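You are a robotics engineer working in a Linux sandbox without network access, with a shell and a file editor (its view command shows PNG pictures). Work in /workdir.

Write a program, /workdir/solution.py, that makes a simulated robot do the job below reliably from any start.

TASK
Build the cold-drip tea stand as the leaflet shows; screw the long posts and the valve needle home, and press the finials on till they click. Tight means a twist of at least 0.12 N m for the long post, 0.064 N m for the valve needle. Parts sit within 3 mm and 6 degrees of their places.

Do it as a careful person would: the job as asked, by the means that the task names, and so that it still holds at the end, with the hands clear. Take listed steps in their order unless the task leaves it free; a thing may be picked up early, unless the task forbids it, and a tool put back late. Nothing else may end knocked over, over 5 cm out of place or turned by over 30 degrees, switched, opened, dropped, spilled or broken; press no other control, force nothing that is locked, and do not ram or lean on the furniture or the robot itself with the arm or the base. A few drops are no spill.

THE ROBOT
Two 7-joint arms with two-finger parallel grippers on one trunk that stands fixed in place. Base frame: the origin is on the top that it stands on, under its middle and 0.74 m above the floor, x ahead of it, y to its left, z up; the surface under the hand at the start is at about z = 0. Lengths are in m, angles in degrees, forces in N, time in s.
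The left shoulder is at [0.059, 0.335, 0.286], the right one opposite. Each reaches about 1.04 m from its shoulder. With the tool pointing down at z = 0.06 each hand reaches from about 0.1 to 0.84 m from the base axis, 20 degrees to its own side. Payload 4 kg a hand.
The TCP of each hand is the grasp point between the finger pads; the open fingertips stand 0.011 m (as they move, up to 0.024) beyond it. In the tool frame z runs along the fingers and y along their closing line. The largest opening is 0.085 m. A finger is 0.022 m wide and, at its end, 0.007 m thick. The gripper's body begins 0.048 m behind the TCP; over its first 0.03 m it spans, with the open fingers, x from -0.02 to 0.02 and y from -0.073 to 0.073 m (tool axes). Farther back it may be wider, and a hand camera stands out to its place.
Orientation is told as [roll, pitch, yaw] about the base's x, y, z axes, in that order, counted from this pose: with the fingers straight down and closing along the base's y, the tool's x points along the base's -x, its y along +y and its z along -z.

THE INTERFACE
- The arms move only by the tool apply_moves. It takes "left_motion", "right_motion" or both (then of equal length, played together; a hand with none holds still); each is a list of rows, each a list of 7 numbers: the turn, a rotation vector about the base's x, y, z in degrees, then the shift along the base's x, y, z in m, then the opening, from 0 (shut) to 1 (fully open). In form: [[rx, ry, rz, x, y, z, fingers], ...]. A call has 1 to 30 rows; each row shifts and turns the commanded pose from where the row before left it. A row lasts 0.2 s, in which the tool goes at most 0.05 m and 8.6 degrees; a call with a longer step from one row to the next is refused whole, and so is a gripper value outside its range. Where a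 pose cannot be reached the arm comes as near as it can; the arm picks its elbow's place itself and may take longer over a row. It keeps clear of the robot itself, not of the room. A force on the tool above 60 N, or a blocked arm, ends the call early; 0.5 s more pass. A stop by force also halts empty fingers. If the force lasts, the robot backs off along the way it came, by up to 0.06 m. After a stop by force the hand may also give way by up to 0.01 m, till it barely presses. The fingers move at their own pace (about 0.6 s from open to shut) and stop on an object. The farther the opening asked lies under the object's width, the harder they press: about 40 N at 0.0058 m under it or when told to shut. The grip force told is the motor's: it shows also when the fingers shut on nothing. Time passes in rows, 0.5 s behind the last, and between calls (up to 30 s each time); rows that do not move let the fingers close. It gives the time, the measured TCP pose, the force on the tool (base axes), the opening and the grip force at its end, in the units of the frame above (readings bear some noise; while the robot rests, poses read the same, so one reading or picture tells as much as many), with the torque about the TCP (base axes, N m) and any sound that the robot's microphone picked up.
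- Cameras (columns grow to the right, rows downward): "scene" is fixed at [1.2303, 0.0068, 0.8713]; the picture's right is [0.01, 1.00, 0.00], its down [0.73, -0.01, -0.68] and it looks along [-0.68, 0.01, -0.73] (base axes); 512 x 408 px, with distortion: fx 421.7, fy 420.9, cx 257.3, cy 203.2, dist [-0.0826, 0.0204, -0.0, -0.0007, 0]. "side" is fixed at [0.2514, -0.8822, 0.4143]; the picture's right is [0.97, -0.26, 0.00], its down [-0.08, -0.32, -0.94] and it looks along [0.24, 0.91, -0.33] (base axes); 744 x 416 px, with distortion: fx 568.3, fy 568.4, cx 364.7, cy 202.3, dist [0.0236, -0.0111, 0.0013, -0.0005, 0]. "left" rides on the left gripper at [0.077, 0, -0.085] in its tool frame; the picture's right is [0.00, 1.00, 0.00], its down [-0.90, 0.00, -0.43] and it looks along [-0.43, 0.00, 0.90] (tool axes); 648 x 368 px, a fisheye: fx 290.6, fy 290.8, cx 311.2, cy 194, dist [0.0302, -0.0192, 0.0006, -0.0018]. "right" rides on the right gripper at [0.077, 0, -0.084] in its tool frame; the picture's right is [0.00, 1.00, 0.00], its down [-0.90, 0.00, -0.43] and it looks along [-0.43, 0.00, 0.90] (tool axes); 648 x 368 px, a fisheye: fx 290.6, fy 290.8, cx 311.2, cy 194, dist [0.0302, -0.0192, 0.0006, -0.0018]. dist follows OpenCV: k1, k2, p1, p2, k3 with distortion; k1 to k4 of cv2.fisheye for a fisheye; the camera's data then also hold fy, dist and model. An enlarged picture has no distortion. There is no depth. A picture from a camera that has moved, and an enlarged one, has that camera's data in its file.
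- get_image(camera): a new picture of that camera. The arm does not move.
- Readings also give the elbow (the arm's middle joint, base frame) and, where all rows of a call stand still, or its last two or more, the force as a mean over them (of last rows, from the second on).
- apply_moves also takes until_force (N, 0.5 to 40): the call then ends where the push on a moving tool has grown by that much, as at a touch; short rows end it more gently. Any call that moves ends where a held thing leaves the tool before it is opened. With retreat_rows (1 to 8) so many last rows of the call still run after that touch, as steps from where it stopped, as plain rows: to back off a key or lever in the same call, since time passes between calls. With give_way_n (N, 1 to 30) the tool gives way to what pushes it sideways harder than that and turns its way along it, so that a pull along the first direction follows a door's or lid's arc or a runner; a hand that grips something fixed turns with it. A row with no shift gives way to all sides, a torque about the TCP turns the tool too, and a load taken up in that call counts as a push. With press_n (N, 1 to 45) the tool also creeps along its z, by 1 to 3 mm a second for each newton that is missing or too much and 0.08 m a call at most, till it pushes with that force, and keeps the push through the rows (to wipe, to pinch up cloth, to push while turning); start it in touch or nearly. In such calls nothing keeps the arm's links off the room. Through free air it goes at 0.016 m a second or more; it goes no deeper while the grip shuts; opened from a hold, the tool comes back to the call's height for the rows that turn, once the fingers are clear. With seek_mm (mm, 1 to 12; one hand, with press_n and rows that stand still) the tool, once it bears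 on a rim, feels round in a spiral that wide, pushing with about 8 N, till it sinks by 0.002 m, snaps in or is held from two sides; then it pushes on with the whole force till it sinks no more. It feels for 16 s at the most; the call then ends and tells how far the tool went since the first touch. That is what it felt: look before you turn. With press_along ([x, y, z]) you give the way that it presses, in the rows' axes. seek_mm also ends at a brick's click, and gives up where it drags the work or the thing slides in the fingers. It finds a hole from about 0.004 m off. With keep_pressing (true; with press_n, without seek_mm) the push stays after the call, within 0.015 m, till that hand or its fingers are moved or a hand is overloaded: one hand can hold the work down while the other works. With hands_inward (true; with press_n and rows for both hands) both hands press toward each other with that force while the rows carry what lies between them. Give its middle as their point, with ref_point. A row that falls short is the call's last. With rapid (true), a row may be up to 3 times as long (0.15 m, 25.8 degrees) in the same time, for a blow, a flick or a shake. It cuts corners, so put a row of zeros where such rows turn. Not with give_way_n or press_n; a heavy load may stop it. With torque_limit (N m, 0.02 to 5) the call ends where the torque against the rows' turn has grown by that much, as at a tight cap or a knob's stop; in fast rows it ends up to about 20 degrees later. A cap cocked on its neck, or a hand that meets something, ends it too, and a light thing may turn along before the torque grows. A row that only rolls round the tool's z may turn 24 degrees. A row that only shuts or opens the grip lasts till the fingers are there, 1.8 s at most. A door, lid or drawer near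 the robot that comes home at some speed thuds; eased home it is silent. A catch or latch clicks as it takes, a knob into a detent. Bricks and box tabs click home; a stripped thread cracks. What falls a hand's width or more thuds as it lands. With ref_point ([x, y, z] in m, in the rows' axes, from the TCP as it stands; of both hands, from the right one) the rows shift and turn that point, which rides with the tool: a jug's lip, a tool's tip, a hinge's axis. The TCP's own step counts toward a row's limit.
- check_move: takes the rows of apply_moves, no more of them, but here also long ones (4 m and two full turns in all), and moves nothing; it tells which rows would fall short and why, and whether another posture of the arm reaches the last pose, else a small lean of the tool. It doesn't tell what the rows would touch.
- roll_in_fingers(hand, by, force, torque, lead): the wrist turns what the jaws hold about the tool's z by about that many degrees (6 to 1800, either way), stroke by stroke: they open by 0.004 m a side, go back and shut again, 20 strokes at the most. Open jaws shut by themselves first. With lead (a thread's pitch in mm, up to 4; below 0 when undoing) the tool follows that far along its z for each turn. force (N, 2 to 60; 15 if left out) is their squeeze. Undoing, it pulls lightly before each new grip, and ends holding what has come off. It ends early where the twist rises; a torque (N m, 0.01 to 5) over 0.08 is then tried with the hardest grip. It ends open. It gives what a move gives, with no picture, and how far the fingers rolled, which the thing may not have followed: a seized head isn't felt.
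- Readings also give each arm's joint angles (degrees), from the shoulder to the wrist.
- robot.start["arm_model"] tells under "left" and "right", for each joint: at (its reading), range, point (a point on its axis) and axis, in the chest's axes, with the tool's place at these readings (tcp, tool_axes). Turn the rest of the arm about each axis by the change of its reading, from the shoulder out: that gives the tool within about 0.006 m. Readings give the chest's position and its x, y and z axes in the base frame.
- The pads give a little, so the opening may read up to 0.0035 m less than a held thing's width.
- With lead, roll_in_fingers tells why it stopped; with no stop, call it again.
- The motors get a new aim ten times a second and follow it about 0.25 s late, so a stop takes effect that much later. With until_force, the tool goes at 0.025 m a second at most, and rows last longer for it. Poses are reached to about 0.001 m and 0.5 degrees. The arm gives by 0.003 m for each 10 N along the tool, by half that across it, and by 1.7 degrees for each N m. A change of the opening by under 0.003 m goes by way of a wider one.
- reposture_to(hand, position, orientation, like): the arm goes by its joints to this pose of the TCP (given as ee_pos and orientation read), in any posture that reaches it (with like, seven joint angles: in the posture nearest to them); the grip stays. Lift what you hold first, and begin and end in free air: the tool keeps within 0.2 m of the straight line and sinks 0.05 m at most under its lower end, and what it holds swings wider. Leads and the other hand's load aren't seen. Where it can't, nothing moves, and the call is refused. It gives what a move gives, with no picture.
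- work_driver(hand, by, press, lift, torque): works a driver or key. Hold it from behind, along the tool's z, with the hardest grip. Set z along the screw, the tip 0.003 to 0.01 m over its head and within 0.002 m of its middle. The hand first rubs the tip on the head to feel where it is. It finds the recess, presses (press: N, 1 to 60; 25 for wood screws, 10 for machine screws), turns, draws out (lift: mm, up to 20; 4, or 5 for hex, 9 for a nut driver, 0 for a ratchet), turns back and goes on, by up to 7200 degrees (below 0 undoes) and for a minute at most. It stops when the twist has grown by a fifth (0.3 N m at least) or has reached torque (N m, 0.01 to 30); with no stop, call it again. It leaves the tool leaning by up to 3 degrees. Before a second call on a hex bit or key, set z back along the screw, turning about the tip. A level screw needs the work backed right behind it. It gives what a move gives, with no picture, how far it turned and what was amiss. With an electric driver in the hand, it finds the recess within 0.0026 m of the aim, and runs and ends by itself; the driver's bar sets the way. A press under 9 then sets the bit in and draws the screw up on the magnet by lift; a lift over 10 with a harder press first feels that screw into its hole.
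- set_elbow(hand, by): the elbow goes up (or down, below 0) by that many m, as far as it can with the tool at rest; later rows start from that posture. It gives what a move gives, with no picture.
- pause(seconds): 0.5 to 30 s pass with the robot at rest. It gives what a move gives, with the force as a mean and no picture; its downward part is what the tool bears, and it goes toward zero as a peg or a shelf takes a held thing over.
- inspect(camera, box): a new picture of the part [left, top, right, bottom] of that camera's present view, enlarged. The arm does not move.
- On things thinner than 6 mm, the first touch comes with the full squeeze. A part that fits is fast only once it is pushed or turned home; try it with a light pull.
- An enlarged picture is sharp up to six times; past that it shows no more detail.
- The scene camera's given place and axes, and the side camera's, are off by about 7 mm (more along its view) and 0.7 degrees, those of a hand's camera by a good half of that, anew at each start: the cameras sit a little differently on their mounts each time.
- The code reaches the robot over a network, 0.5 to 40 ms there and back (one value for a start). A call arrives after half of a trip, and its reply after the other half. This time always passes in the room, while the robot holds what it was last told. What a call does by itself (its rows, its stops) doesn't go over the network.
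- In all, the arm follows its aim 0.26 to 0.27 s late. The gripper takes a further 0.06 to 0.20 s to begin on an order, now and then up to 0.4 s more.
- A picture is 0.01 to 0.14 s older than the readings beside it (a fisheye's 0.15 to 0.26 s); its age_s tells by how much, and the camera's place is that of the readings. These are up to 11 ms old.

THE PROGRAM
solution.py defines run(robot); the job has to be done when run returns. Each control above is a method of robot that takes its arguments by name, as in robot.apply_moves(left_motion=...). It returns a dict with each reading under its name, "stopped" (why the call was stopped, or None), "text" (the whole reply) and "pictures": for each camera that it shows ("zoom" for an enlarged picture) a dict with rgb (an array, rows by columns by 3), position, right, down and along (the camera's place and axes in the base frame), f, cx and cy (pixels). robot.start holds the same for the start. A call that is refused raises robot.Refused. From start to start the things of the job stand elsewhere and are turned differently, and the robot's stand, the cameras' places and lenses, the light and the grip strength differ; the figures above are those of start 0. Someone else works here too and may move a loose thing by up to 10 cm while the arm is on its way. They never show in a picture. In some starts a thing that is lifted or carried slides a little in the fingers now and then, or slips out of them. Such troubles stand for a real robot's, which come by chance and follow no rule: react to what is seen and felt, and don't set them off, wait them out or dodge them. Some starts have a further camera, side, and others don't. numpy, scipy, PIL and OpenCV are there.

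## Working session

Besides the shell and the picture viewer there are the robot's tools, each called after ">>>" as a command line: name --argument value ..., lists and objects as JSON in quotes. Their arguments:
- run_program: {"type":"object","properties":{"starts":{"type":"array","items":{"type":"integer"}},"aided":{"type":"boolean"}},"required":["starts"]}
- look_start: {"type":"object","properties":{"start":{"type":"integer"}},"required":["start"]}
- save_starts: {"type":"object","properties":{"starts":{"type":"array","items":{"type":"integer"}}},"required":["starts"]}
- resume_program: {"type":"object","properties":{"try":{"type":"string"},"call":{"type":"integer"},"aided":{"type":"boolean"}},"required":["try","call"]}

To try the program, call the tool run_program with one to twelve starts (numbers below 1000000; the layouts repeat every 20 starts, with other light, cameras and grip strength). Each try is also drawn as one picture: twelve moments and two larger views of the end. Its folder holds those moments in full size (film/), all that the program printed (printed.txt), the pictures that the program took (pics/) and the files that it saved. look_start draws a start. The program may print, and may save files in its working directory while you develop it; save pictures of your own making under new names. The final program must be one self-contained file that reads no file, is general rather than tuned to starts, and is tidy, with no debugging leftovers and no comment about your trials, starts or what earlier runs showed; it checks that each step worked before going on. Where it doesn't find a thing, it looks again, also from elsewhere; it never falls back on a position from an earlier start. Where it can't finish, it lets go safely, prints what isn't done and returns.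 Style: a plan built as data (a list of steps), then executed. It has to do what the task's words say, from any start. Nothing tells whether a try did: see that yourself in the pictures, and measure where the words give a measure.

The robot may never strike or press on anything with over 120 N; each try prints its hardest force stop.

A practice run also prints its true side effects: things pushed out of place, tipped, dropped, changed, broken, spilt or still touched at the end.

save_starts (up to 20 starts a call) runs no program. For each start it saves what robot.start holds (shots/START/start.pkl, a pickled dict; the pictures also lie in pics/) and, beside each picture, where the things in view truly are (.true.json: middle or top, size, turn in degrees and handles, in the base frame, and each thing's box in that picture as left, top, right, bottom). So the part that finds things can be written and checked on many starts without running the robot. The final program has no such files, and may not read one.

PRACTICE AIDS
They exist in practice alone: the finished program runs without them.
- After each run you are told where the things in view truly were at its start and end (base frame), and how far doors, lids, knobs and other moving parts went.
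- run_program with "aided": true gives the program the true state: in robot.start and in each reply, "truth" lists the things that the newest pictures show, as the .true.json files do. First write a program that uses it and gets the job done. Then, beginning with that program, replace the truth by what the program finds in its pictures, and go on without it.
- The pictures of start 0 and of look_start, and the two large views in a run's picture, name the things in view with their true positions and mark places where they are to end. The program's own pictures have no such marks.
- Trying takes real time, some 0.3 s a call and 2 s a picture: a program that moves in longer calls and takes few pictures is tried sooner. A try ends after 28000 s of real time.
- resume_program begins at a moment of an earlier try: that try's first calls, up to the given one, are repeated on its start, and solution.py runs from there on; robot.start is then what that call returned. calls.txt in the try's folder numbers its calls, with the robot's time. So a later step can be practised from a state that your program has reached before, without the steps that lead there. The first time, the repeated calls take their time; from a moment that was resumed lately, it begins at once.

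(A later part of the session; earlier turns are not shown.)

```bash
cd /workdir; cat src/m0_head.py src/m1_shapes.py src/m2_parts.py src/m2b_hand.py
```

```text
"""Builds the cold-drip tea stand with two arms, guided by the hand cameras and by touch."""
import itertools
from dataclasses import dataclass, field
from functools import cached_property

import cv2
import numpy as np
from scipy.spatial.transform import Rotation

MM = 0.001
UP = np.array([0.0, 0.0, 1.0])
HANDS = ("left", "right")


# ---------------------------------------------------------------- poses

def pose(rotation=None, position=(0, 0, 0)):
    """A 4 x 4 pose."""
    out = np.eye(4)
    if rotation is not None:
        out[:3, :3] = rotation
    out[:3, 3] = position
    return out


def shift(x=0.0, y=0.0, z=0.0):
    return pose(None, (x, y, z))


def turn(axis, degrees):
    """A turn about an axis, given as 'x', 'y', 'z' or as a vector."""
    axis = np.eye(3)["xyz".index(axis)] if isinstance(axis, str) else unit(axis)
    return pose(cv2.Rodrigues(axis * np.radians(degrees))[0])


def inverse(p):
    return pose(p[:3, :3].T, -p[:3, :3].T @ p[:3, 3])


def apply(p, points):
    return np.asarray(points) @ p[:3, :3].T + p[:3, 3]


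def unit(v):
    v = np.asarray(v, float)
    return v / (np.linalg.norm(v, axis=-1, keepdims=True) + 1e-12)


def moved(p, offset):
    """The pose shifted along the base's axes."""
    return pose(p[:3, :3], p[:3, 3] + offset)


def nudged(p, step):
    """The pose shifted by step[:3] and turned in place by step[3:] (base axes, radians)."""
    return pose(cv2.Rodrigues(np.array(step[3:], float))[0] @ p[:3, :3], p[:3, 3] + step[:3])


def turn_between(a, b):
    """The rotation vector (base axes, degrees) that takes the axes of a to those of b."""
    return Rotation.from_matrix(b[:3, :3] @ a[:3, :3].T).as_rotvec(degrees=True)


def angle(a, b):
    return float(np.degrees(np.arccos(np.clip(unit(a) @ unit(b), -1, 1))))


def distance(a, b):
    return float(np.linalg.norm(a[:3, 3] - b[:3, 3]))


def heading(p):
    """Where the pose's x axis points, in degrees about the vertical."""
    return float(np.degrees(np.arctan2(p[1, 0], p[0, 0])))


def standing(position, yaw=0.0):
    return moved(turn("z", yaw), position)


# ---------------------------------------------------------------- shapes

class Solid:
    """A profile of (radius, height) in mm, swept round an axis or, with core, round a rectangle.

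    look names the colours that it shows; a solid with no look is a hole in the solids before it.
    """

    CELL = 0.25 * MM
    BORDER = 4 * MM

    def __init__(self, profile, look, at=(0, 0), core=(0, 0)):
        self.profile = np.array(profile, float) * MM
        self.at = np.array([*at, 0.0]) * MM
        self.core = np.array(core, float) * MM
        self.look, self.hole, self.glass = look, not look, "glass" in look
        self.origin = np.array([0.0, self.profile[:, 1].min() - self.BORDER])
        extent = self.profile.max(0) + self.BORDER - self.origin
        mask = np.zeros(np.ceil(extent[::-1] / self.CELL).astype(int), np.uint8)
        cv2.fillPoly(mask, [np.round((self.profile - self.origin) / self.CELL).astype(np.int32)], 1)
        self.field = self.CELL * (cv2.distanceTransform(1 - mask, cv2.DIST_L2, 5)
                                  - cv2.distanceTransform(mask, cv2.DIST_L2, 5))

    def gap(self, points):
        """The signed distance of points from the surface."""
        p = points - self.at
        r = np.hypot(np.maximum(np.abs(p[..., 0]) - self.core[0], 0),
                     np.maximum(np.abs(p[..., 1]) - self.core[1], 0)) / self.CELL
        z = (p[..., 2] - self.origin[1]) / self.CELL
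        col = np.minimum(r, self.field.shape[1] - 1)
        row = np.clip(z, 0, self.field.shape[0] - 1)
        near = self.field[(row + 0.5).astype(int), (col + 0.5).astype(int)]
        return near + self.CELL * np.hypot(r - col, z - row)

    def outline(self, radius):
        """Points on the swept-round line, with their outward directions."""
        if not self.core.any():
            count = int(np.clip(radius / MM * 2.5, 12, 64))
            a = np.arange(count) * 2 * np.pi / count
            return np.zeros((count, 3)), np.stack([np.cos(a), np.sin(a), 0 * a], 1)
        centres, outs = [], []
        for axis, side in itertools.product((0, 1), (-1, 1)):
            span = self.core[1 - axis] - 2 * MM
            for along in np.linspace(-span, span, int(span / MM / 2.5) + 2):
                centres.append(np.insert([along, 0.0], axis, side * self.core[axis]))
                outs.append(np.eye(3)[axis] * side)
        return np.array(centres), np.array(outs)

    def edges(self):
        """Rows of point, direction and the normals of the two faces that meet there."""
        ends = np.roll(self.profile, -1, 0)
        normals = unit(ends - self.profile)[:, ::-1] * [1, -1]
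        rows = []

        def lift(out, v):
            return out * v[0] + UP * v[1]

        for k, (corner, end) in enumerate(zip(self.profile, ends)):
            before, after = normals[k - 1], normals[k]
            if self.hole:
                if not corner[0]:
                    continue
                before, after = (np.array([0, 1.0 if corner[1] > MM else -1.0]), np.array([-1.0, 0]))
            if corner[0] > 0:
                centre, out = self.outline(corner[0])
                rows.append([centre + lift(out, corner), np.cross(UP, out),
                             lift(out, before), lift(out, after)])
            if self.hole or self.core.any() or min(corner[0], end[0]) == 0 or after[0] < 0.2:
                continue
            a = np.arange(48) * np.pi / 24
            out, left, right = (np.stack([np.cos(a + d), np.sin(a + d), 0 * a], 1)
                                for d in (0, -np.pi / 48, np.pi / 48))
            count = int(np.ceil(np.linalg.norm(end - corner) / (2.5 * MM)))
            for s in (np.arange(count) + 0.5) / count:
                rows.append([lift(out, corner + s * (end - corner)), lift(out, unit(end - corner)),
                             lift(left, after), lift(right, after)])
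        rows = np.concatenate([np.stack(row, 1) for row in rows])
        rows[:, 0] += self.at
        return rows


class Shape:
    """A part made of solids; its origin is the middle of its foot and its z points up."""

    def __init__(self, *solids):
        self.solids = solids
        rows = [s.edges() for s in solids]
        self.point, self.tangent, self.normal_a, self.normal_b = np.concatenate(rows).swapaxes(0, 1)
        self.crease = np.sum(self.normal_a * self.normal_b, 1) < 0.5
        self.height = self.point[:, 2].max()
        self.radius = np.hypot(*self.point[:, :2].T).max()
        self.middle = UP * self.height / 2
        self.reach = np.linalg.norm(self.point - self.middle, axis=1).max()

    @cached_property
    def swatches(self):
        """Points spread inside the part, by the look that they have."""
        draw = np.random.default_rng(0)
        found = {}
        for solid in self.solids:
            if not solid.hole:
                half = solid.core + solid.profile[:, 0].max()
                low, high = np.r_[-half, solid.profile[:, 1].min()], np.r_[half, solid.profile[:, 1].max()]
                points = solid.at + draw.uniform(low, high, (4000, 3))
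                inside = points[np.maximum(solid.gap(points), self.gap(points)) < -1.2 * MM]
                count = 6 if found else 36
                found.setdefault(solid.look, []).extend(spread_out(inside, count))
        return {look: np.array(points) for look, points in found.items()}

    def gap(self, points, opaque=False):
        """The signed distance of points (in the part's frame) from the part."""
        out = np.full(points.shape[:-1], np.inf)
        for solid in self.solids:
            if solid.hole:
                out = np.maximum(out, -solid.gap(points))
            elif not (opaque and solid.glass):
                out = np.minimum(out, solid.gap(points))
        return out

    def blocks(self, points, eye):
        """Which of the points (in the part's frame) the part hides from the eye."""
        ray = unit(eye - points)
        to_middle = self.middle - points
        along = np.sum(ray * to_middle, 1)
        half = np.sqrt(np.maximum(self.reach ** 2 - np.sum(to_middle ** 2, 1) + along ** 2, 0))
        depth = np.maximum(along - half, 0.8 * MM)
        hidden = np.zeros(len(points), bool)
        live = np.flatnonzero(depth < along + half)
        for _ in range(40):
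            if not len(live):
                break
            gap = self.gap(points[live] + ray[live] * depth[live, None], opaque=True)
            hidden[live] = gap < -0.6 * MM
            depth[live] += np.maximum(gap, MM)
            live = live[~hidden[live] & (depth[live] < (along + half)[live])]
        return hidden

    def visible_edges(self, eye):
        """The indices of the edge points that show from the eye (in the part's frame)."""
        ray = eye - self.point
        front_a = np.sum(ray * self.normal_a, 1) > 0
        front_b = np.sum(ray * self.normal_b, 1) > 0
        index = np.flatnonzero((front_a != front_b) | (front_a & self.crease))
        return index[~self.blocks(self.point[index], eye)]


def spread_out(points, count):
    """So many of the points, chosen far from one another."""
    chosen, gaps = [], np.linalg.norm(points - points[0], axis=1)
    for _ in range(count):
        chosen.append(points[gaps.argmax()])
        gaps = np.minimum(gaps, np.linalg.norm(points - chosen[-1], axis=1))
    return np.array(chosen)


def rod(radius, low, high, bevel=0.0):
    """The profile of a cylinder whose upper rim may be bevelled."""
    rim = [(radius, high - bevel), (radius - bevel, high)] if bevel else [(radius, high)]
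    return [(0, low), (radius, low), *rim, (0, high)]


def tube(inner, outer, low, high):
    return [(inner, low), (outer, low), (outer, high), (inner, high)]


WOOD, BRASS, HOLE = ("wood", "glossy wood"), ("brass",), ()
POST_X = 75

SHAPES = {
    "plinth": Shape(Solid([(0, 0), (2, 1.5), (2, 14.8), (0.8, 16), (0, 16)], WOOD, core=(98, 53)),
                    Solid(tube(31, 34, 16, 19), BRASS),
                    *(Solid(rod(3, 16, 27, 0.8), BRASS, at=(x, 0)) for x in (POST_X, -POST_X))),
    "shelf": Shape(Solid(rod(1, 0, 10), WOOD, core=(94, 28)), Solid(rod(23, 0, 10), HOLE),
                   *(Solid(rod(4.6, 0, 10), HOLE, at=(x, 0)) for x in (POST_X, -POST_X))),
    "long post": Shape(Solid(rod(11, 0, 100), (*WOOD, "shaded wood", "dark wood")),
                       Solid(rod(4, 100, 120, 1), BRASS)),
    "short post": Shape(Solid(rod(11, 0, 70), ("dark wood", "shaded wood")), Solid(rod(4, 70, 87, 1), BRASS)),
    "coaster": Shape(Solid(rod(29, 0, 12), ("wood",))),
    "beaker": Shape(Solid([(0, 0), (27, 0), (27, 64), (24, 64), (24, 5), (0, 5)], ("white",))),
    "dripper": Shape(Solid([(0, 0), (21.7, 0), (21.7, 24), (27, 24), (27, 50), (23, 50), (18, 4), (0, 4)],
                           ("green",))),
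    "strainer": Shape(Solid([(0, 0), (15.5, 0), (17.5, 2), (17.5, 36.5), (26, 36.5), (26, 44.7), (15.5, 44.7),
                             (15.5, 35.5), (0, 35.5)], ("white", "steel", "black", "leaves")),
                      Solid(rod(15.5, 31, 35.5), ("leaves",))),
    "spreader": Shape(Solid([(0, 0), (13.7, 0), (13.7, 6), (22, 6), (22, 9), (7, 9), (7, 23), (0, 23)], ("red",))),
    "finial": Shape(Solid([(0, 0), (11, 0), (11, 13), (9, 17), (5, 20), (0, 20)], BRASS)),
    "tank": Shape(Solid([(0, 0), (21, 0), (21, 9), (28, 9), (28, 75), (25, 75), (25, 12), (0, 12)], ("glass",)),
                  Solid(rod(11.7, 12, 26), BRASS)),
    "lid": Shape(Solid([(11, 0), (24, 0), (24, 6), (28, 6), (28, 15.5), (27, 16.5), (11, 16.5)],
                       ("black", "steel"))),
    "needle": Shape(Solid(rod(9, 70, 90, 2), ("orange",)), Solid(rod(3, 0, 70), BRASS)),
}
LEAFLET_FACE = Shape(Solid(rod(0.5, -1, 1), ("paper",), core=(210, 155)))
LEAFLET_LEAN = shift(z=0.002) @ turn("x", 60) @ shift(y=0.155)
# ---------------------------------------------------------------- the hand

DOWN = pose(np.diag([-1.0, 1.0, -1.0]))
WIDEST = 0.085
PAD_LENGTH, PAD_HALF_WIDTH = 0.037, 0.011


def fingertip(width):
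    """How far the fingertips stand beyond the TCP at this opening."""
    return np.sqrt(0.05715 ** 2 - (width / 2 - 0.005) ** 2) - 0.0321


def hand_blocks(width):
    """Convex blocks (corner lists, tool frame) that make up the hand: two fingers first, then the rest."""
    y, tip, shut = width / 2 / MM, fingertip(width) / MM, 1 - width / WIDEST

    def prism(low, high, outline, side=1):
        return np.array([(x, side * b, c) for x in (low, high) for b, c in outline]) * MM

    def box(low, high, half, top, bottom):
        return prism(low, high, [(-half, top), (half, top), (half, bottom), (-half, bottom)])

    finger = [(y, tip), (y + 7, tip), (y + 14, tip - 30), (y, tip - 38)]
    knuckle = [(y, tip - 38), (y + 14, tip - 30), (y + 32, tip - 47), (y + 32, tip - 56), (y + 2, tip - 50)]
    link = [(y + 2, tip - 46), (y + 32, tip - 52), (70 - 7 * shut, -90 + 24 * shut), (30, -92), (8, -76)]
    wrist = [(39 * np.cos(a), 39 * np.sin(a), z) for a in np.arange(12) * np.pi / 6 for z in (-85, -200)]
    return [*(prism(-half, half, outline, side) for half, outline in ((11, finger), (14, knuckle), (19.5, link))
              for side in (-1, 1)),
            box(-22, 22, 20, -50, -90), box(-37, 37, 38, -70, -100), np.array(wrist) * MM,
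            box(35, 90, 22, -83, -125), box(35, 82, 46, -122, -158), box(-59, -30, 16, -68, -112)]
```

```bash
cd /workdir; cat src/m3_vision.py
```

```text
# ---------------------------------------------------------------- pictures

# Mean and spread of log(red / green), log(blue / green) and log brightness, all relative to the mat.
COLOURS = {
    "mat": ((0.0, 0.0, -0.1), (0.02, 0.035, 0.3)),
    "table": ((0.19, -0.32, 0.2), (0.02, 0.03, 0.25)),
    "floor": ((0.24, -0.55, -0.4), (0.03, 0.06, 0.25)),
    "white": ((0.13, -0.18, 0.15), (0.025, 0.04, 0.3)),
    "paper": ((0.17, -0.225, 0.33), (0.015, 0.02, 0.2)),
    "black": ((0.13, -0.15, -1.0), (0.03, 0.04, 0.45)),
    "steel": ((0.08, -0.14, -0.55), (0.06, 0.1, 0.25)),
    "glass": ((0.05, -0.14, -0.05), (0.03, 0.05, 0.2)),
    "wood": ((0.36, -0.52, 0.15), (0.04, 0.07, 0.25)),
    "glossy wood": ((0.26, -0.31, 0.42), (0.04, 0.08, 0.15)),
    "shaded wood": ((0.35, -0.37, -0.4), (0.07, 0.13, 0.2)),
    "dark wood": ((0.3, -0.22, -0.9), (0.08, 0.1, 0.3)),
    "brass": ((0.36, -1.05, -0.45), (0.07, 0.22, 0.45)),
    "green": ((-0.33, -0.53, -0.7), (0.12, 0.1, 0.45)),
    "leaves": ((-0.06, -0.5, -0.5), (0.07, 0.1, 0.3)),
    "red": ((1.05, -0.24, -0.3), (0.28, 0.07, 0.4)),
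    "orange": ((0.75, -0.95, 0.0), (0.15, 0.22, 0.3)),
}


def log_colour(rgb):
    log = np.log(rgb + 8.0)
    return np.stack([log[..., 0] - log[..., 1], log[..., 2] - log[..., 1], log.mean(-1)], -1)


def mat_colour(views):
    """The colour of the mat, which is the large blue area in the views."""
    seen = np.concatenate([log_colour(v.image[::4, ::4])[v.clear[::4, ::4] > 0] for v in views])
    seen = seen[seen[:, 2] > np.median(seen[:, 2]) - 0.5]
    blueness = seen[:, 1] - seen[:, 0]
    return np.median(seen[blueness > np.percentile(blueness, 96) - 0.08], 0)


@dataclass
class Camera:
    """What is learnt about a hand's camera: how it sits on its mount, and how it sees the mat."""
    mount: np.ndarray = field(default_factory=lambda: np.eye(4))
    mat_colour: np.ndarray = None


class View:
    """An enlarged picture from a hand's camera, taken with the tool at this pose and opening."""

    def __init__(self, picture, camera, tool, width):
        self.camera, self.tool = camera, tool
        self.focal, self.centre = picture["f"], np.array([picture["cx"], picture["cy"]])
        axes = np.stack([picture[k] for k in ("right", "down", "along")], 1)
        self.given = pose(Rotation.from_matrix(axes).as_matrix(), picture["position"])
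        self.image = cv2.GaussianBlur(picture["rgb"].astype(np.float32), (0, 0), 0.8)
        self.size = np.array(self.image.shape[1::-1])
        self.width = width
        self.mask_hand()

    @property
    def pose(self):
        return self.given @ self.camera.mount

    @property
    def eye(self):
        return self.pose[:3, 3]

    def mask_hand(self):
        """Marks the pixels that show the room, rather than the picture's border or the hand."""
        self.clear = np.zeros(self.image.shape[:2], np.uint8)
        self.clear[3:-3, 3:-3] = 1
        for block in hand_blocks(self.width)[:7]:
            hull = cv2.convexHull(np.round(self.project(apply(self.tool, block))).astype(np.int32))
            cv2.fillConvexPoly(self.clear, hull, 0)
            cv2.polylines(self.clear, [hull], True, 0, int(self.focal / 50))

    def project(self, points, camera=None):
        """Where points of the base frame lie in the picture."""
        p = apply(inverse(self.pose if camera is None else camera), points)
        return p[..., :2] / np.maximum(p[..., 2:], 0.01) * self.focal + self.centre

    def read(self, image, uv):
        """The image's values at the pixels nearest to uv."""
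        at = np.clip(uv + 0.5, 0, self.size - 1).astype(int)
        return image[at[..., 1], at[..., 0]]

    @cached_property
    def colours(self):
        """For each of the COLOURS, how likely each pixel shows it (0 to 255)."""
        seen = log_colour(cv2.pyrDown(self.image)) - self.camera.mat_colour.astype(np.float32)
        odds = {name: np.exp(-0.5 * np.sum(((seen - np.float32(mean)) / np.float32(spread)) ** 2, -1))
                / np.sqrt(np.prod(spread), dtype=np.float32) for name, (mean, spread) in COLOURS.items()}
        total = sum(odds.values()) + 0.2
        return {name: cv2.pyrUp((255 * value / total).astype(np.uint8), dstsize=tuple(self.size))
                for name, value in odds.items()}

    def likeness(self, colours):
        return sum(self.colours[name].astype(np.float32) for name in colours) / 255

    def shows(self, uv):
        return self.read(self.clear, uv) > 0

    def sample(self, uv):
        uv = uv.astype(np.float32)
        return cv2.remap(self.image, uv[..., 0], uv[..., 1], cv2.INTER_LINEAR, borderMode=cv2.BORDER_REPLICATE)


@dataclass
class Matches:
    """Edge points of a shape (in its own frame) and the picture's edges found for them."""
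    view: View
    index: np.ndarray
    point: np.ndarray
    target: np.ndarray
    across: np.ndarray
    strength: np.ndarray
    metres: np.ndarray

    def errors(self, place, camera=None):
        uv = self.view.project(apply(place, self.point), camera)
        return np.sum((uv - self.target) * self.across, 1) * self.metres


def edge_points(view, shape, place, screens=()):
    """The shape's edge points that the view shows: index, pixel, direction across, metres a pixel."""
    index = shape.visible_edges(apply(inverse(place), view.eye))
    points = apply(place, shape.point[index])
    uv = view.project(points)
    along = view.project(points + shape.tangent[index] @ place[:3, :3].T * 1e-4) - uv
    metres = (points - view.eye) @ view.pose[:3, 2] / view.focal
    keep = view.shows(uv) & (metres > 0) & (np.linalg.norm(along, axis=1) * metres > 0.25e-4)
    for other, other_place in screens:
        back = inverse(other_place)
        keep[keep] = ~other.blocks(apply(back, points[keep]), apply(back, view.eye))
    return index[keep], uv[keep], unit(along[keep])[:, ::-1] * [1, -1], metres[keep]


def match_edges(view, shape, place, spread, screens=()):
    """Looks across each edge of the shape, about spread metres far, for an edge in the picture."""
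    index, uv, across, metres = edge_points(view, shape, place, screens)
    if not len(index):
        return Matches(view, index, shape.point[index], uv, across, metres, metres)
    sigma = max(spread / np.median(metres), 1.0)
    step = max(0.5, sigma / 12)
    offsets = np.arange(-int(2.5 * sigma / step) - 3, int(2.5 * sigma / step) + 4) * step
    line = uv[:, None] + across[:, None] * offsets[:, None]
    aside = (across[:, ::-1] * [1, -1])[:, None] * 1.5
    colours = sum(view.sample(line + k * aside) for k in (-1, 0, 1)) / 3
    slope = np.linalg.norm(colours[:, 2:] - colours[:, :-2], axis=2) / (2 * step)
    slope /= 40 + colours[:, 1:-1].mean(2)
    peak = (slope[:, 1:-1] > slope[:, :-2]) & (slope[:, 1:-1] >= slope[:, 2:])
    merit = peak * np.minimum(slope[:, 1:-1], 0.15) * np.exp(-0.5 * (offsets[2:-2] / sigma) ** 2)
    best, row = merit.argmax(1) + 1, np.arange(len(index))
    a, b, c = slope[row, best - 1], slope[row, best], slope[row, best + 1]
    offset = offsets[best + 1] + step * np.clip(0.5 * (a - c) / (a - 2 * b + c - 1e-9), -0.5, 0.5)
    strength = np.clip((b - 0.01) / 0.04, 0, 1) * (merit.max(1) > 0)
    return Matches(view, index, shape.point[index], uv + across * offset[:, None], across, strength, metres)


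def best_shift(shape, views, place, axes, reach, screens=(), steps=8):
    """The pose shifted along two axes, by up to reach, to where the pictures have most of the shape's edges."""
    span = np.linspace(-reach, reach, 2 * steps + 1)
    shifts = (span[:, None, None] * axes[0] + span[:, None] * axes[1]).reshape(-1, 3)
    merit = np.zeros(len(shifts))
    for view in views:
        index, _, across, metres = (a[::2] for a in edge_points(view, shape, place, screens))
        if len(index):
            uv = view.project(apply(place, shape.point[index])[:, None] + shifts)
            half = max(0.6 * reach / steps / np.median(metres), 1.0) * across[:, None]
            a, b = view.sample(uv + half), view.sample(uv - half)
            contrast = np.linalg.norm(a - b, axis=2) / (40 + (a + b).mean(2) / 2)
            merit += np.mean(np.minimum(contrast, 0.3) * view.shows(uv), 0)
    return moved(place, shifts[np.argmax(merit * (1 - 0.05 * np.linalg.norm(shifts, axis=1) / reach))])


def robust_step(errors, strength, count, spread, prior=None):
    """One Gauss-Newton step; errors(step) and prior(step) give residuals, the latter in sigmas."""
    probes = np.eye(count) * 1e-5
    now = errors(np.zeros(count))
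    slopes = np.stack([errors(p) - now for p in probes], 1) / 1e-5
    weight = strength / (1 + (now / (0.6 * spread)) ** 2) ** 2 / (2 * spread) ** 2
    normal, pull = slopes.T @ (slopes * weight[:, None]), slopes.T @ (weight * now)
    if prior:
        off = prior(np.zeros(count))
        bend = np.stack([prior(p) - off for p in probes], 1) / 1e-5
        normal, pull = normal + bend.T @ bend, pull + bend.T @ off
    return -np.linalg.solve(normal + np.eye(count) * 1e2, pull)


def fit_pose(shape, views, start, sigma, frame=None, spreads=(3, 2, 1.5, 1, 0.6, 0.4), screens=(), slack=0.6 * MM):
    """Lays the shape on the pictures' edges; returns its pose and the share of its edges that were found.

    sigma tells how far it may shift (mm) and turn (degrees) from start, along the axes of frame.
    """
    frame = pose(None, apply(start, shape.middle)) if frame is None else frame
    scale = np.maximum(sigma, 1e-3) * np.repeat([MM, np.pi / 180], 3)
    local, state = inverse(frame) @ start, np.zeros(6)

    def placed(step):
        return frame @ nudged(np.eye(4), state + step) @ local

    for spread in spreads:
        matches = [match_edges(view, shape, placed(0), spread * MM, screens) for view in views]
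        strength = np.concatenate([m.strength for m in matches])
        if len(strength) < 8:
            return start, 0.0

        def errors(step):
            return np.concatenate([m.errors(placed(step)) for m in matches])

        for _ in range(2):
            state = state + robust_step(errors, strength, 6, spread * MM, lambda step: (state + step) / scale)
    limit = np.concatenate([np.maximum(slack, 0.9 * m.metres) for m in matches])
    return placed(0), float(np.mean(np.minimum(2 * strength, 1) * (np.abs(errors(0)) < limit)))




def calibrate(camera, views, place):
    """Finds the camera's seat on its mount from views of the plinth; returns the plinth's pose and the fit."""
    scale = np.array([5 * MM] * 3 + [np.radians(0.5)] * 3)
    seat = np.zeros(6)

    def changed(step):
        return nudged(place, [step[6], step[7], 0, 0, 0, step[8]]), nudged(np.eye(4), seat + step[:6])

    for spread in (6, 5, 4, 3, 2, 1.5, 1, 0.7, 0.5, 0.4, 0.3):
        camera.mount = changed(np.zeros(9))[1]
        matches = [match_edges(view, SHAPES["plinth"], place, spread * MM) for view in views]
        strength = np.concatenate([m.strength for m in matches])

        def errors(step):
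            plinth, mount = changed(step)
            return np.concatenate([m.errors(plinth, m.view.given @ mount) for m in matches])

        for _ in range(2):
            step = robust_step(errors, strength, 9, spread * MM, lambda step: (seat + step[:6]) / scale)
            place, seat = changed(step)[0], seat + step[:6]
    camera.mount = changed(np.zeros(9))[1]
    for view in views:
        view.mask_hand()
    return place, float(np.mean(np.minimum(2 * strength, 1) * (np.abs(errors(np.zeros(9))) < 0.6 * MM)))
```

```bash
cd /workdir; cat src/m4_find.py src/m5_arm.py
```

```text
# ---------------------------------------------------------------- finding things

MAT_TOP = 0.010
PILLARS = np.array([[0.06, 0.33], [0.06, -0.33], [0.0, 0.0]])
WORK_AREA = np.array([[0.0, -0.55], [1.02, 0.62]])


def cells(low, high, step):
    """A grid of (x, y) points."""
    return np.stack(np.meshgrid(*(np.arange(a, b, step) for a, b in zip(low, high)), indexing="ij"), -1)


def at_height(xy, z):
    return np.concatenate([xy, np.broadcast_to(z, xy.shape[:-1])[..., None]], -1)


def agreement(views, maps, points):
    """The mean of the views' maps where they show the points."""
    total = weight = 0.0
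    for view, values in zip(views, maps):
        uv = view.project(points)
        shown = view.shows(uv)
        total, weight = total + shown * view.read(values, uv), weight + shown
    return total / (weight + 0.1)


class Table:
    """The table's top and the blue mat on it."""

    STEP = 0.002

    def __init__(self, views):
        grid = cells(*WORK_AREA, self.STEP)
        blue = agreement(views, [v.likeness(["mat"]) for v in views], at_height(grid, MAT_TOP))
        points = grid[self.largest_patch(blue > 0.5)]
        yaw = cv2.minAreaRect(np.float32(points))[2]
        low, high = np.percentile(points @ turn("z", yaw)[:2, :2], [0.3, 99.7], axis=0)
        self.mat = turn("z", yaw) @ shift(*(low + high) / 2)
        self.half = (high - low) / 2 * 1.006
        top = agreement(views, [v.likeness(["mat", "table", "paper"]) for v in views], at_height(grid, 0.0))
        self.outline = cv2.convexHull(np.float32(grid[self.largest_patch(top > 0.6)]))

    @staticmethod
    def largest_patch(mask):
        solid = cv2.morphologyEx(np.uint8(mask), cv2.MORPH_OPEN, np.ones((7, 7), np.uint8))
        _, labels, stats, _ = cv2.connectedComponentsWithStats(cv2.dilate(solid, np.ones((15, 15), np.uint8)))
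        return (labels == 1 + stats[1:, cv2.CC_STAT_AREA].argmax()) & (solid > 0)

    def inset(self, xy):
        """How far inside the mat's border the points lie."""
        return np.min(self.half - np.abs((xy - self.mat[:2, 3]) @ self.mat[:2, :2]), -1)

    def height(self, xy):
        return MAT_TOP * (self.inset(xy) > 0)

    def outward(self, xy):
        """The way out over the mat's nearest border."""
        local = (xy - self.mat[:2, 3]) @ self.mat[:2, :2]
        side = np.argmin(self.half - np.abs(local))
        return self.mat[:3, side] * np.sign(local[side])

    def bears(self, xy):
        """Which of the points are places where a part could lie."""
        corners = self.outline[:, 0]
        inward = unit(np.roll(corners, -1, 0) - corners)[:, ::-1] * [-1, 1]
        on_top = np.all(xy @ inward.T - np.sum(corners * inward, 1) > -0.01, -1)
        return on_top & (np.linalg.norm(xy[..., None, :] - PILLARS, axis=-1).min(-1) > 0.06)


def find_leaflet(views):
    """The pose of the middle of the leaflet's lower edge (y pointing behind it), and how well it fits."""
    maps = [cv2.blur(v.likeness(["paper"]), (15, 15)) - 0.5 * v.likeness(["table", "mat", "floor"]) for v in views]
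    face = apply(LEAFLET_LEAN, at_height(cells((-0.2, -0.145), (0.21, 0.15), 0.0485), 0.0)).reshape(-1, 3)
    spots, best = cells((0.05, -0.5), (0.9, 0.6), 0.02).reshape(-1, 2), []
    for yaw in range(0, 360, 6):
        offsets = apply(turn("z", yaw), face)
        behind = turn("z", yaw)[:2, 1]
        facing = spots[spots @ behind < 0.15]
        facing = facing[agreement(views, maps, at_height(facing + behind * 0.02, 0.035)) > 0]
        if len(facing):
            scores = agreement(views, maps, at_height(facing, 0.0)[:, None] + offsets).mean(1)
            best.append((scores.max(), standing([*facing[scores.argmax()], 0], yaw)))
    fits = []
    for _, foot in sorted(best, key=lambda b: -b[0])[:4]:
        place, quality = fit_pose(LEAFLET_FACE, views, foot @ LEAFLET_LEAN, [30, 30, 0, 0, 0, 8],
                                  spreads=(16, 12, 9, 6, 4, 3, 2), slack=3 * MM)
        fits.append((place @ inverse(LEAFLET_LEAN), quality))
    return max(fits, key=lambda f: f[1], default=(None, 0.0))


def lies(name):
    """The ways in which the part may lie: its axes, and how unusual that is."""
    if name in ("plinth", "shelf"):
        return [(turn("z", yaw), 0.0) for yaw in range(0, 180, 5)]
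    if name == "coaster":
        return [(np.eye(4), 0.0)]
    odd = {"lid": (), "spreader": (30, 130), "strainer": (76,), "finial": (30, 90)}.get(name, (30, 60, 90))
    return [(np.eye(4), 0.0), (turn("x", 180), 0.05),
            *((turn("z", yaw) @ turn("y", tilt), 0.04 if tilt > 70 else 0.08)
              for tilt in odd for yaw in range(0, 360, 15))]


def settled(shape, place, floor):
    """The pose raised or lowered till the part's lowest point is at the height of floor."""
    return moved(place, UP * (floor - apply(place, shape.point)[:, 2].min()))


def tipped(shape, place, axis, degrees):
    """The pose turned about the part's middle."""
    middle = apply(place, shape.middle)
    return shift(*middle) @ turn(axis, degrees) @ shift(*-middle) @ place


class Search:
    """Looks for parts in some views, over a region; what is found is not taken for another part again."""

    def __init__(self, views, table, low, high, step=0.004, screens=()):
        self.views, self.table, self.step, self.screens = views, table, step, list(screens)
        self.grid = cells(low, high, step)
        self.possible = table.bears(self.grid) * self.nearness(self.grid)
        self.claimed = [np.zeros(v.clear.shape, np.uint8) for v in views]
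        self.taken = []
        self.layers = {}

    def nearness(self, xy):
        """Parts are less likely far from the mat."""
        return np.clip(1.4 + 4 * self.table.inset(xy), 0.4, 1)

    def claim(self, shape, place):
        """Leaves the pixels of a known thing out of further searches."""
        self.taken.append((shape, place))
        for view, mask in zip(self.views, self.claimed):
            for solid in shape.solids:
                if not solid.hole:
                    uv = view.project(apply(place, solid.edges()[:, 0]))
                    hull = cv2.convexHull(np.round(np.clip(uv, -5000, 5000)).astype(np.int32))
                    cv2.fillConvexPoly(mask, hull, 1)
                    cv2.polylines(mask, [hull], True, 1, 3)

    def maps(self, look):
        return [v.likeness(look) * (1 - 0.7 * mask) for v, mask in zip(self.views, self.claimed)]

    def pixels(self, level):
        """For a layer of the grid, so many steps over the ground: each view's pixel and its share."""
        if level not in self.layers:
            points = at_height(self.grid, self.table.height(self.grid) + level * self.step)
            uvs = [view.project(points) for view in self.views]
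            shown = np.array([view.shows(uv) for view, uv in zip(self.views, uvs)], np.float32)
            self.layers[level] = ([np.clip(uv + 0.5, 0, view.size - 1).astype(np.int16)
                                   for view, uv in zip(self.views, uvs)], np.float16(shown / (shown.sum(0) + 0.1)))
        return self.layers[level]

    def guesses(self, name, maps, count):
        """The poses in which the part's colours fit best."""
        shape, layers, found = SHAPES[name], {}, []
        pad = int(shape.reach / self.step) + 2
        rows, cols = self.grid.shape[:2]

        def layer(look, level):
            if (look, level) not in layers:
                uvs, shares = self.pixels(level)
                layers[look, level] = np.pad(sum(cv2.remap(values, uv, None, cv2.INTER_NEAREST) * share
                                                 for values, uv, share in zip(maps[look], uvs, shares)), pad)
            return layers[look, level]

        for axes, unusual in lies(name):
            place = settled(shape, axes @ shift(*-shape.middle), 0.005 if name == "shelf" else 0.0)
            score, total = np.zeros((rows, cols), np.float32), 0
            for look, points in shape.swatches.items():
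                for i, j, level in np.round(apply(place, points) / self.step).astype(int):
                    score += layer(look, level)[pad + i:pad + i + rows, pad + j:pad + j + cols]
                    total += 1
            score *= self.possible / total
            for _ in range(4):
                i, j = np.unravel_index(score.argmax(), score.shape)
                found.append((score[i, j] - unusual, self.grid[i, j], unusual, moved(place, [*self.grid[i, j], 0])))
                score[max(i - 6, 0):i + 7, max(j - 6, 0):j + 7] = 0
        found.sort(key=lambda guess: -guess[0])
        chosen = []
        for score, spot, unusual, place in found:
            peers = [c for c in chosen if bool(c[1]) == bool(unusual)]
            twins = [c for c in peers if np.linalg.norm(c[0] - spot) < 0.025]
            alike = any(angle(c[2][:3, 2], place[:3, 2]) < 40 for c in twins)
            if score > max(0.12, 0.5 * found[0][0]) and len(peers) < (count if unusual else 3) and not alike:
                chosen.append((spot, unusual, place))
        return chosen

    def rests(self, name, spot, unusual, place):
        """The ways in which a guess may rest: its pose, the floor's height, whether it is level, how unusual."""
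        shape, inset = SHAPES[name], self.table.inset(spot)
        level = abs(place[2, 2]) > 0.99 and name != "needle"
        floors = [MAT_TOP] if inset > shape.radius else [0.0] if inset < -shape.radius - 0.005 else [0.0, MAT_TOP]
        for floor in floors + ([2 * MAT_TOP] if name == "shelf" else []):
            yield place, floor, level, unusual
        if len(floors) == 2 and level:
            for tilt in (14, 27):
                yield tipped(shape, place, np.cross(UP, self.table.outward(spot)), tilt), 0.0, False, unusual + 0.05

    def refine(self, shape, place, floor, level, views, reach):
        """Fits the part to the edges in the views, as it rests on the floor."""
        give = 0 if level else 8
        place = best_shift(shape, views, settled(shape, place, floor), np.eye(3), reach, self.screens)
        place, _ = fit_pose(shape, views, place, [3, 3, give / 6, give, give, 8],
                            spreads=(reach / MM / 4, 2, 1.5) if not level or shape.radius > 0.05 else (1.5,),
                            screens=self.screens)
        place = settled(shape, place, floor)
        fits = [fit_pose(shape, [view], place, [2, 2, give / 12, give / 3, give / 3, 2], spreads=(1.2, 0.8, 0.6),
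                         screens=self.screens) for view in views]
        return fits[0][0], np.mean([quality for _, quality in fits])

    def find(self, name, count=6, reach=0.012):
        """The best pose for the part, and a score for it from 0 to 1."""
        shape = SHAPES[name]
        maps = {look: self.maps(look) for look in shape.swatches}
        best = (None, 0.0)
        for guess in self.guesses(name, maps, count):
            middle = apply(guess[2], shape.middle)
            views = sorted((v for v in self.views if np.mean(v.shows(v.project(apply(guess[2], shape.point)))) > 0.6),
                           key=lambda v: np.linalg.norm(v.eye - middle))[:3]
            for place, floor, level, unusual in self.rests(name, *guess) if views else ():
                place, quality = self.refine(shape, place, floor, level, views, reach)
                colour = np.concatenate([agreement(self.views, maps[look], apply(place, points))
                                         for look, points in shape.swatches.items()]).mean()
                score = (np.sqrt(colour) * quality * (1 - unusual) * self.nearness(place[:2, 3])
                         * self.plausible(name, place, floor))
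                if score > best[1]:
                    best = (place, score)
        return best

    def plausible(self, name, place, floor):
        """Less than 1 for a pose that is inside the mat or another thing, or that hangs in the air."""
        shape = SHAPES[name]
        inside, points = apply(place, np.concatenate(list(shape.swatches.values()))), apply(place, shape.point)
        clash = any(np.mean(other.gap(apply(inverse(at), inside)) < -MM) > 0.1 for other, at in self.taken)
        sunk = np.max(np.minimum(self.table.inset(points[:, :2]), MAT_TOP - points[:, 2])) > 0.005
        hangs = floor > 0 and self.table.inset(apply(place, shape.middle)[:2]) < -0.004
        return 0.0 if clash else 0.7 if sunk or hangs else 1.0
# ---------------------------------------------------------------- arms



class Kinematics:
    """One arm's joints, to foresee how it follows a path of its tool."""

    def __init__(self, start, hand):
        model = start["arm_model"][hand]
        chest = pose(np.array(start["chest axes"]).T, start["chest position"])
        self.zero = np.radians(model["at"])
        self.limits = np.radians(model["range"])
        self.points = apply(chest, model["point"])
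        self.axes = unit(np.array(model["axis"]) @ chest[:3, :3].T)
        self.tool = chest @ pose(Rotation.from_matrix(np.array(model["tool_axes"]).T).as_matrix(), model["tcp"])
        self.twists = np.zeros((7, 4, 4))
        self.twists[:, :3, :3] = np.cross(np.eye(3), self.axes[:, None])
        self.twists[:, :3, 3] = np.cross(self.points, self.axes)
        self.squares = self.twists @ self.twists

    def forward(self, joints):
        """The tool's pose, and a point on and the direction of each joint's axis."""
        q = (joints - self.zero)[:, None, None]
        links = np.eye(4) + np.sin(q) * self.twists + (1 - np.cos(q)) * self.squares
        for k in range(1, 7):
            links[k] = links[k - 1] @ links[k]
        points = np.einsum("kij,kj->ki", links[:, :3, :3], self.points) + links[:, :3, 3]
        return links[6] @ self.tool, points, np.einsum("kij,kj->ki", links[:, :3, :3], self.axes)

    def step(self, joints, goal):
        """The least change of the joints towards goal, and how far off the tool was."""
        tool, points, axes = self.forward(joints)
        spin = goal[:3, :3] @ tool[:3, :3].T
        error = np.r_[goal[:3, 3] - tool[:3, 3], 0.15 * (spin - spin.T)[[2, 0, 1], [1, 2, 0]]]
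        slopes = np.c_[np.cross(axes, tool[:3, 3] - points), 0.3 * axes].T
        return slopes.T @ np.linalg.solve(slopes @ slopes.T + 1e-4 * np.eye(6), error), np.linalg.norm(error)
```

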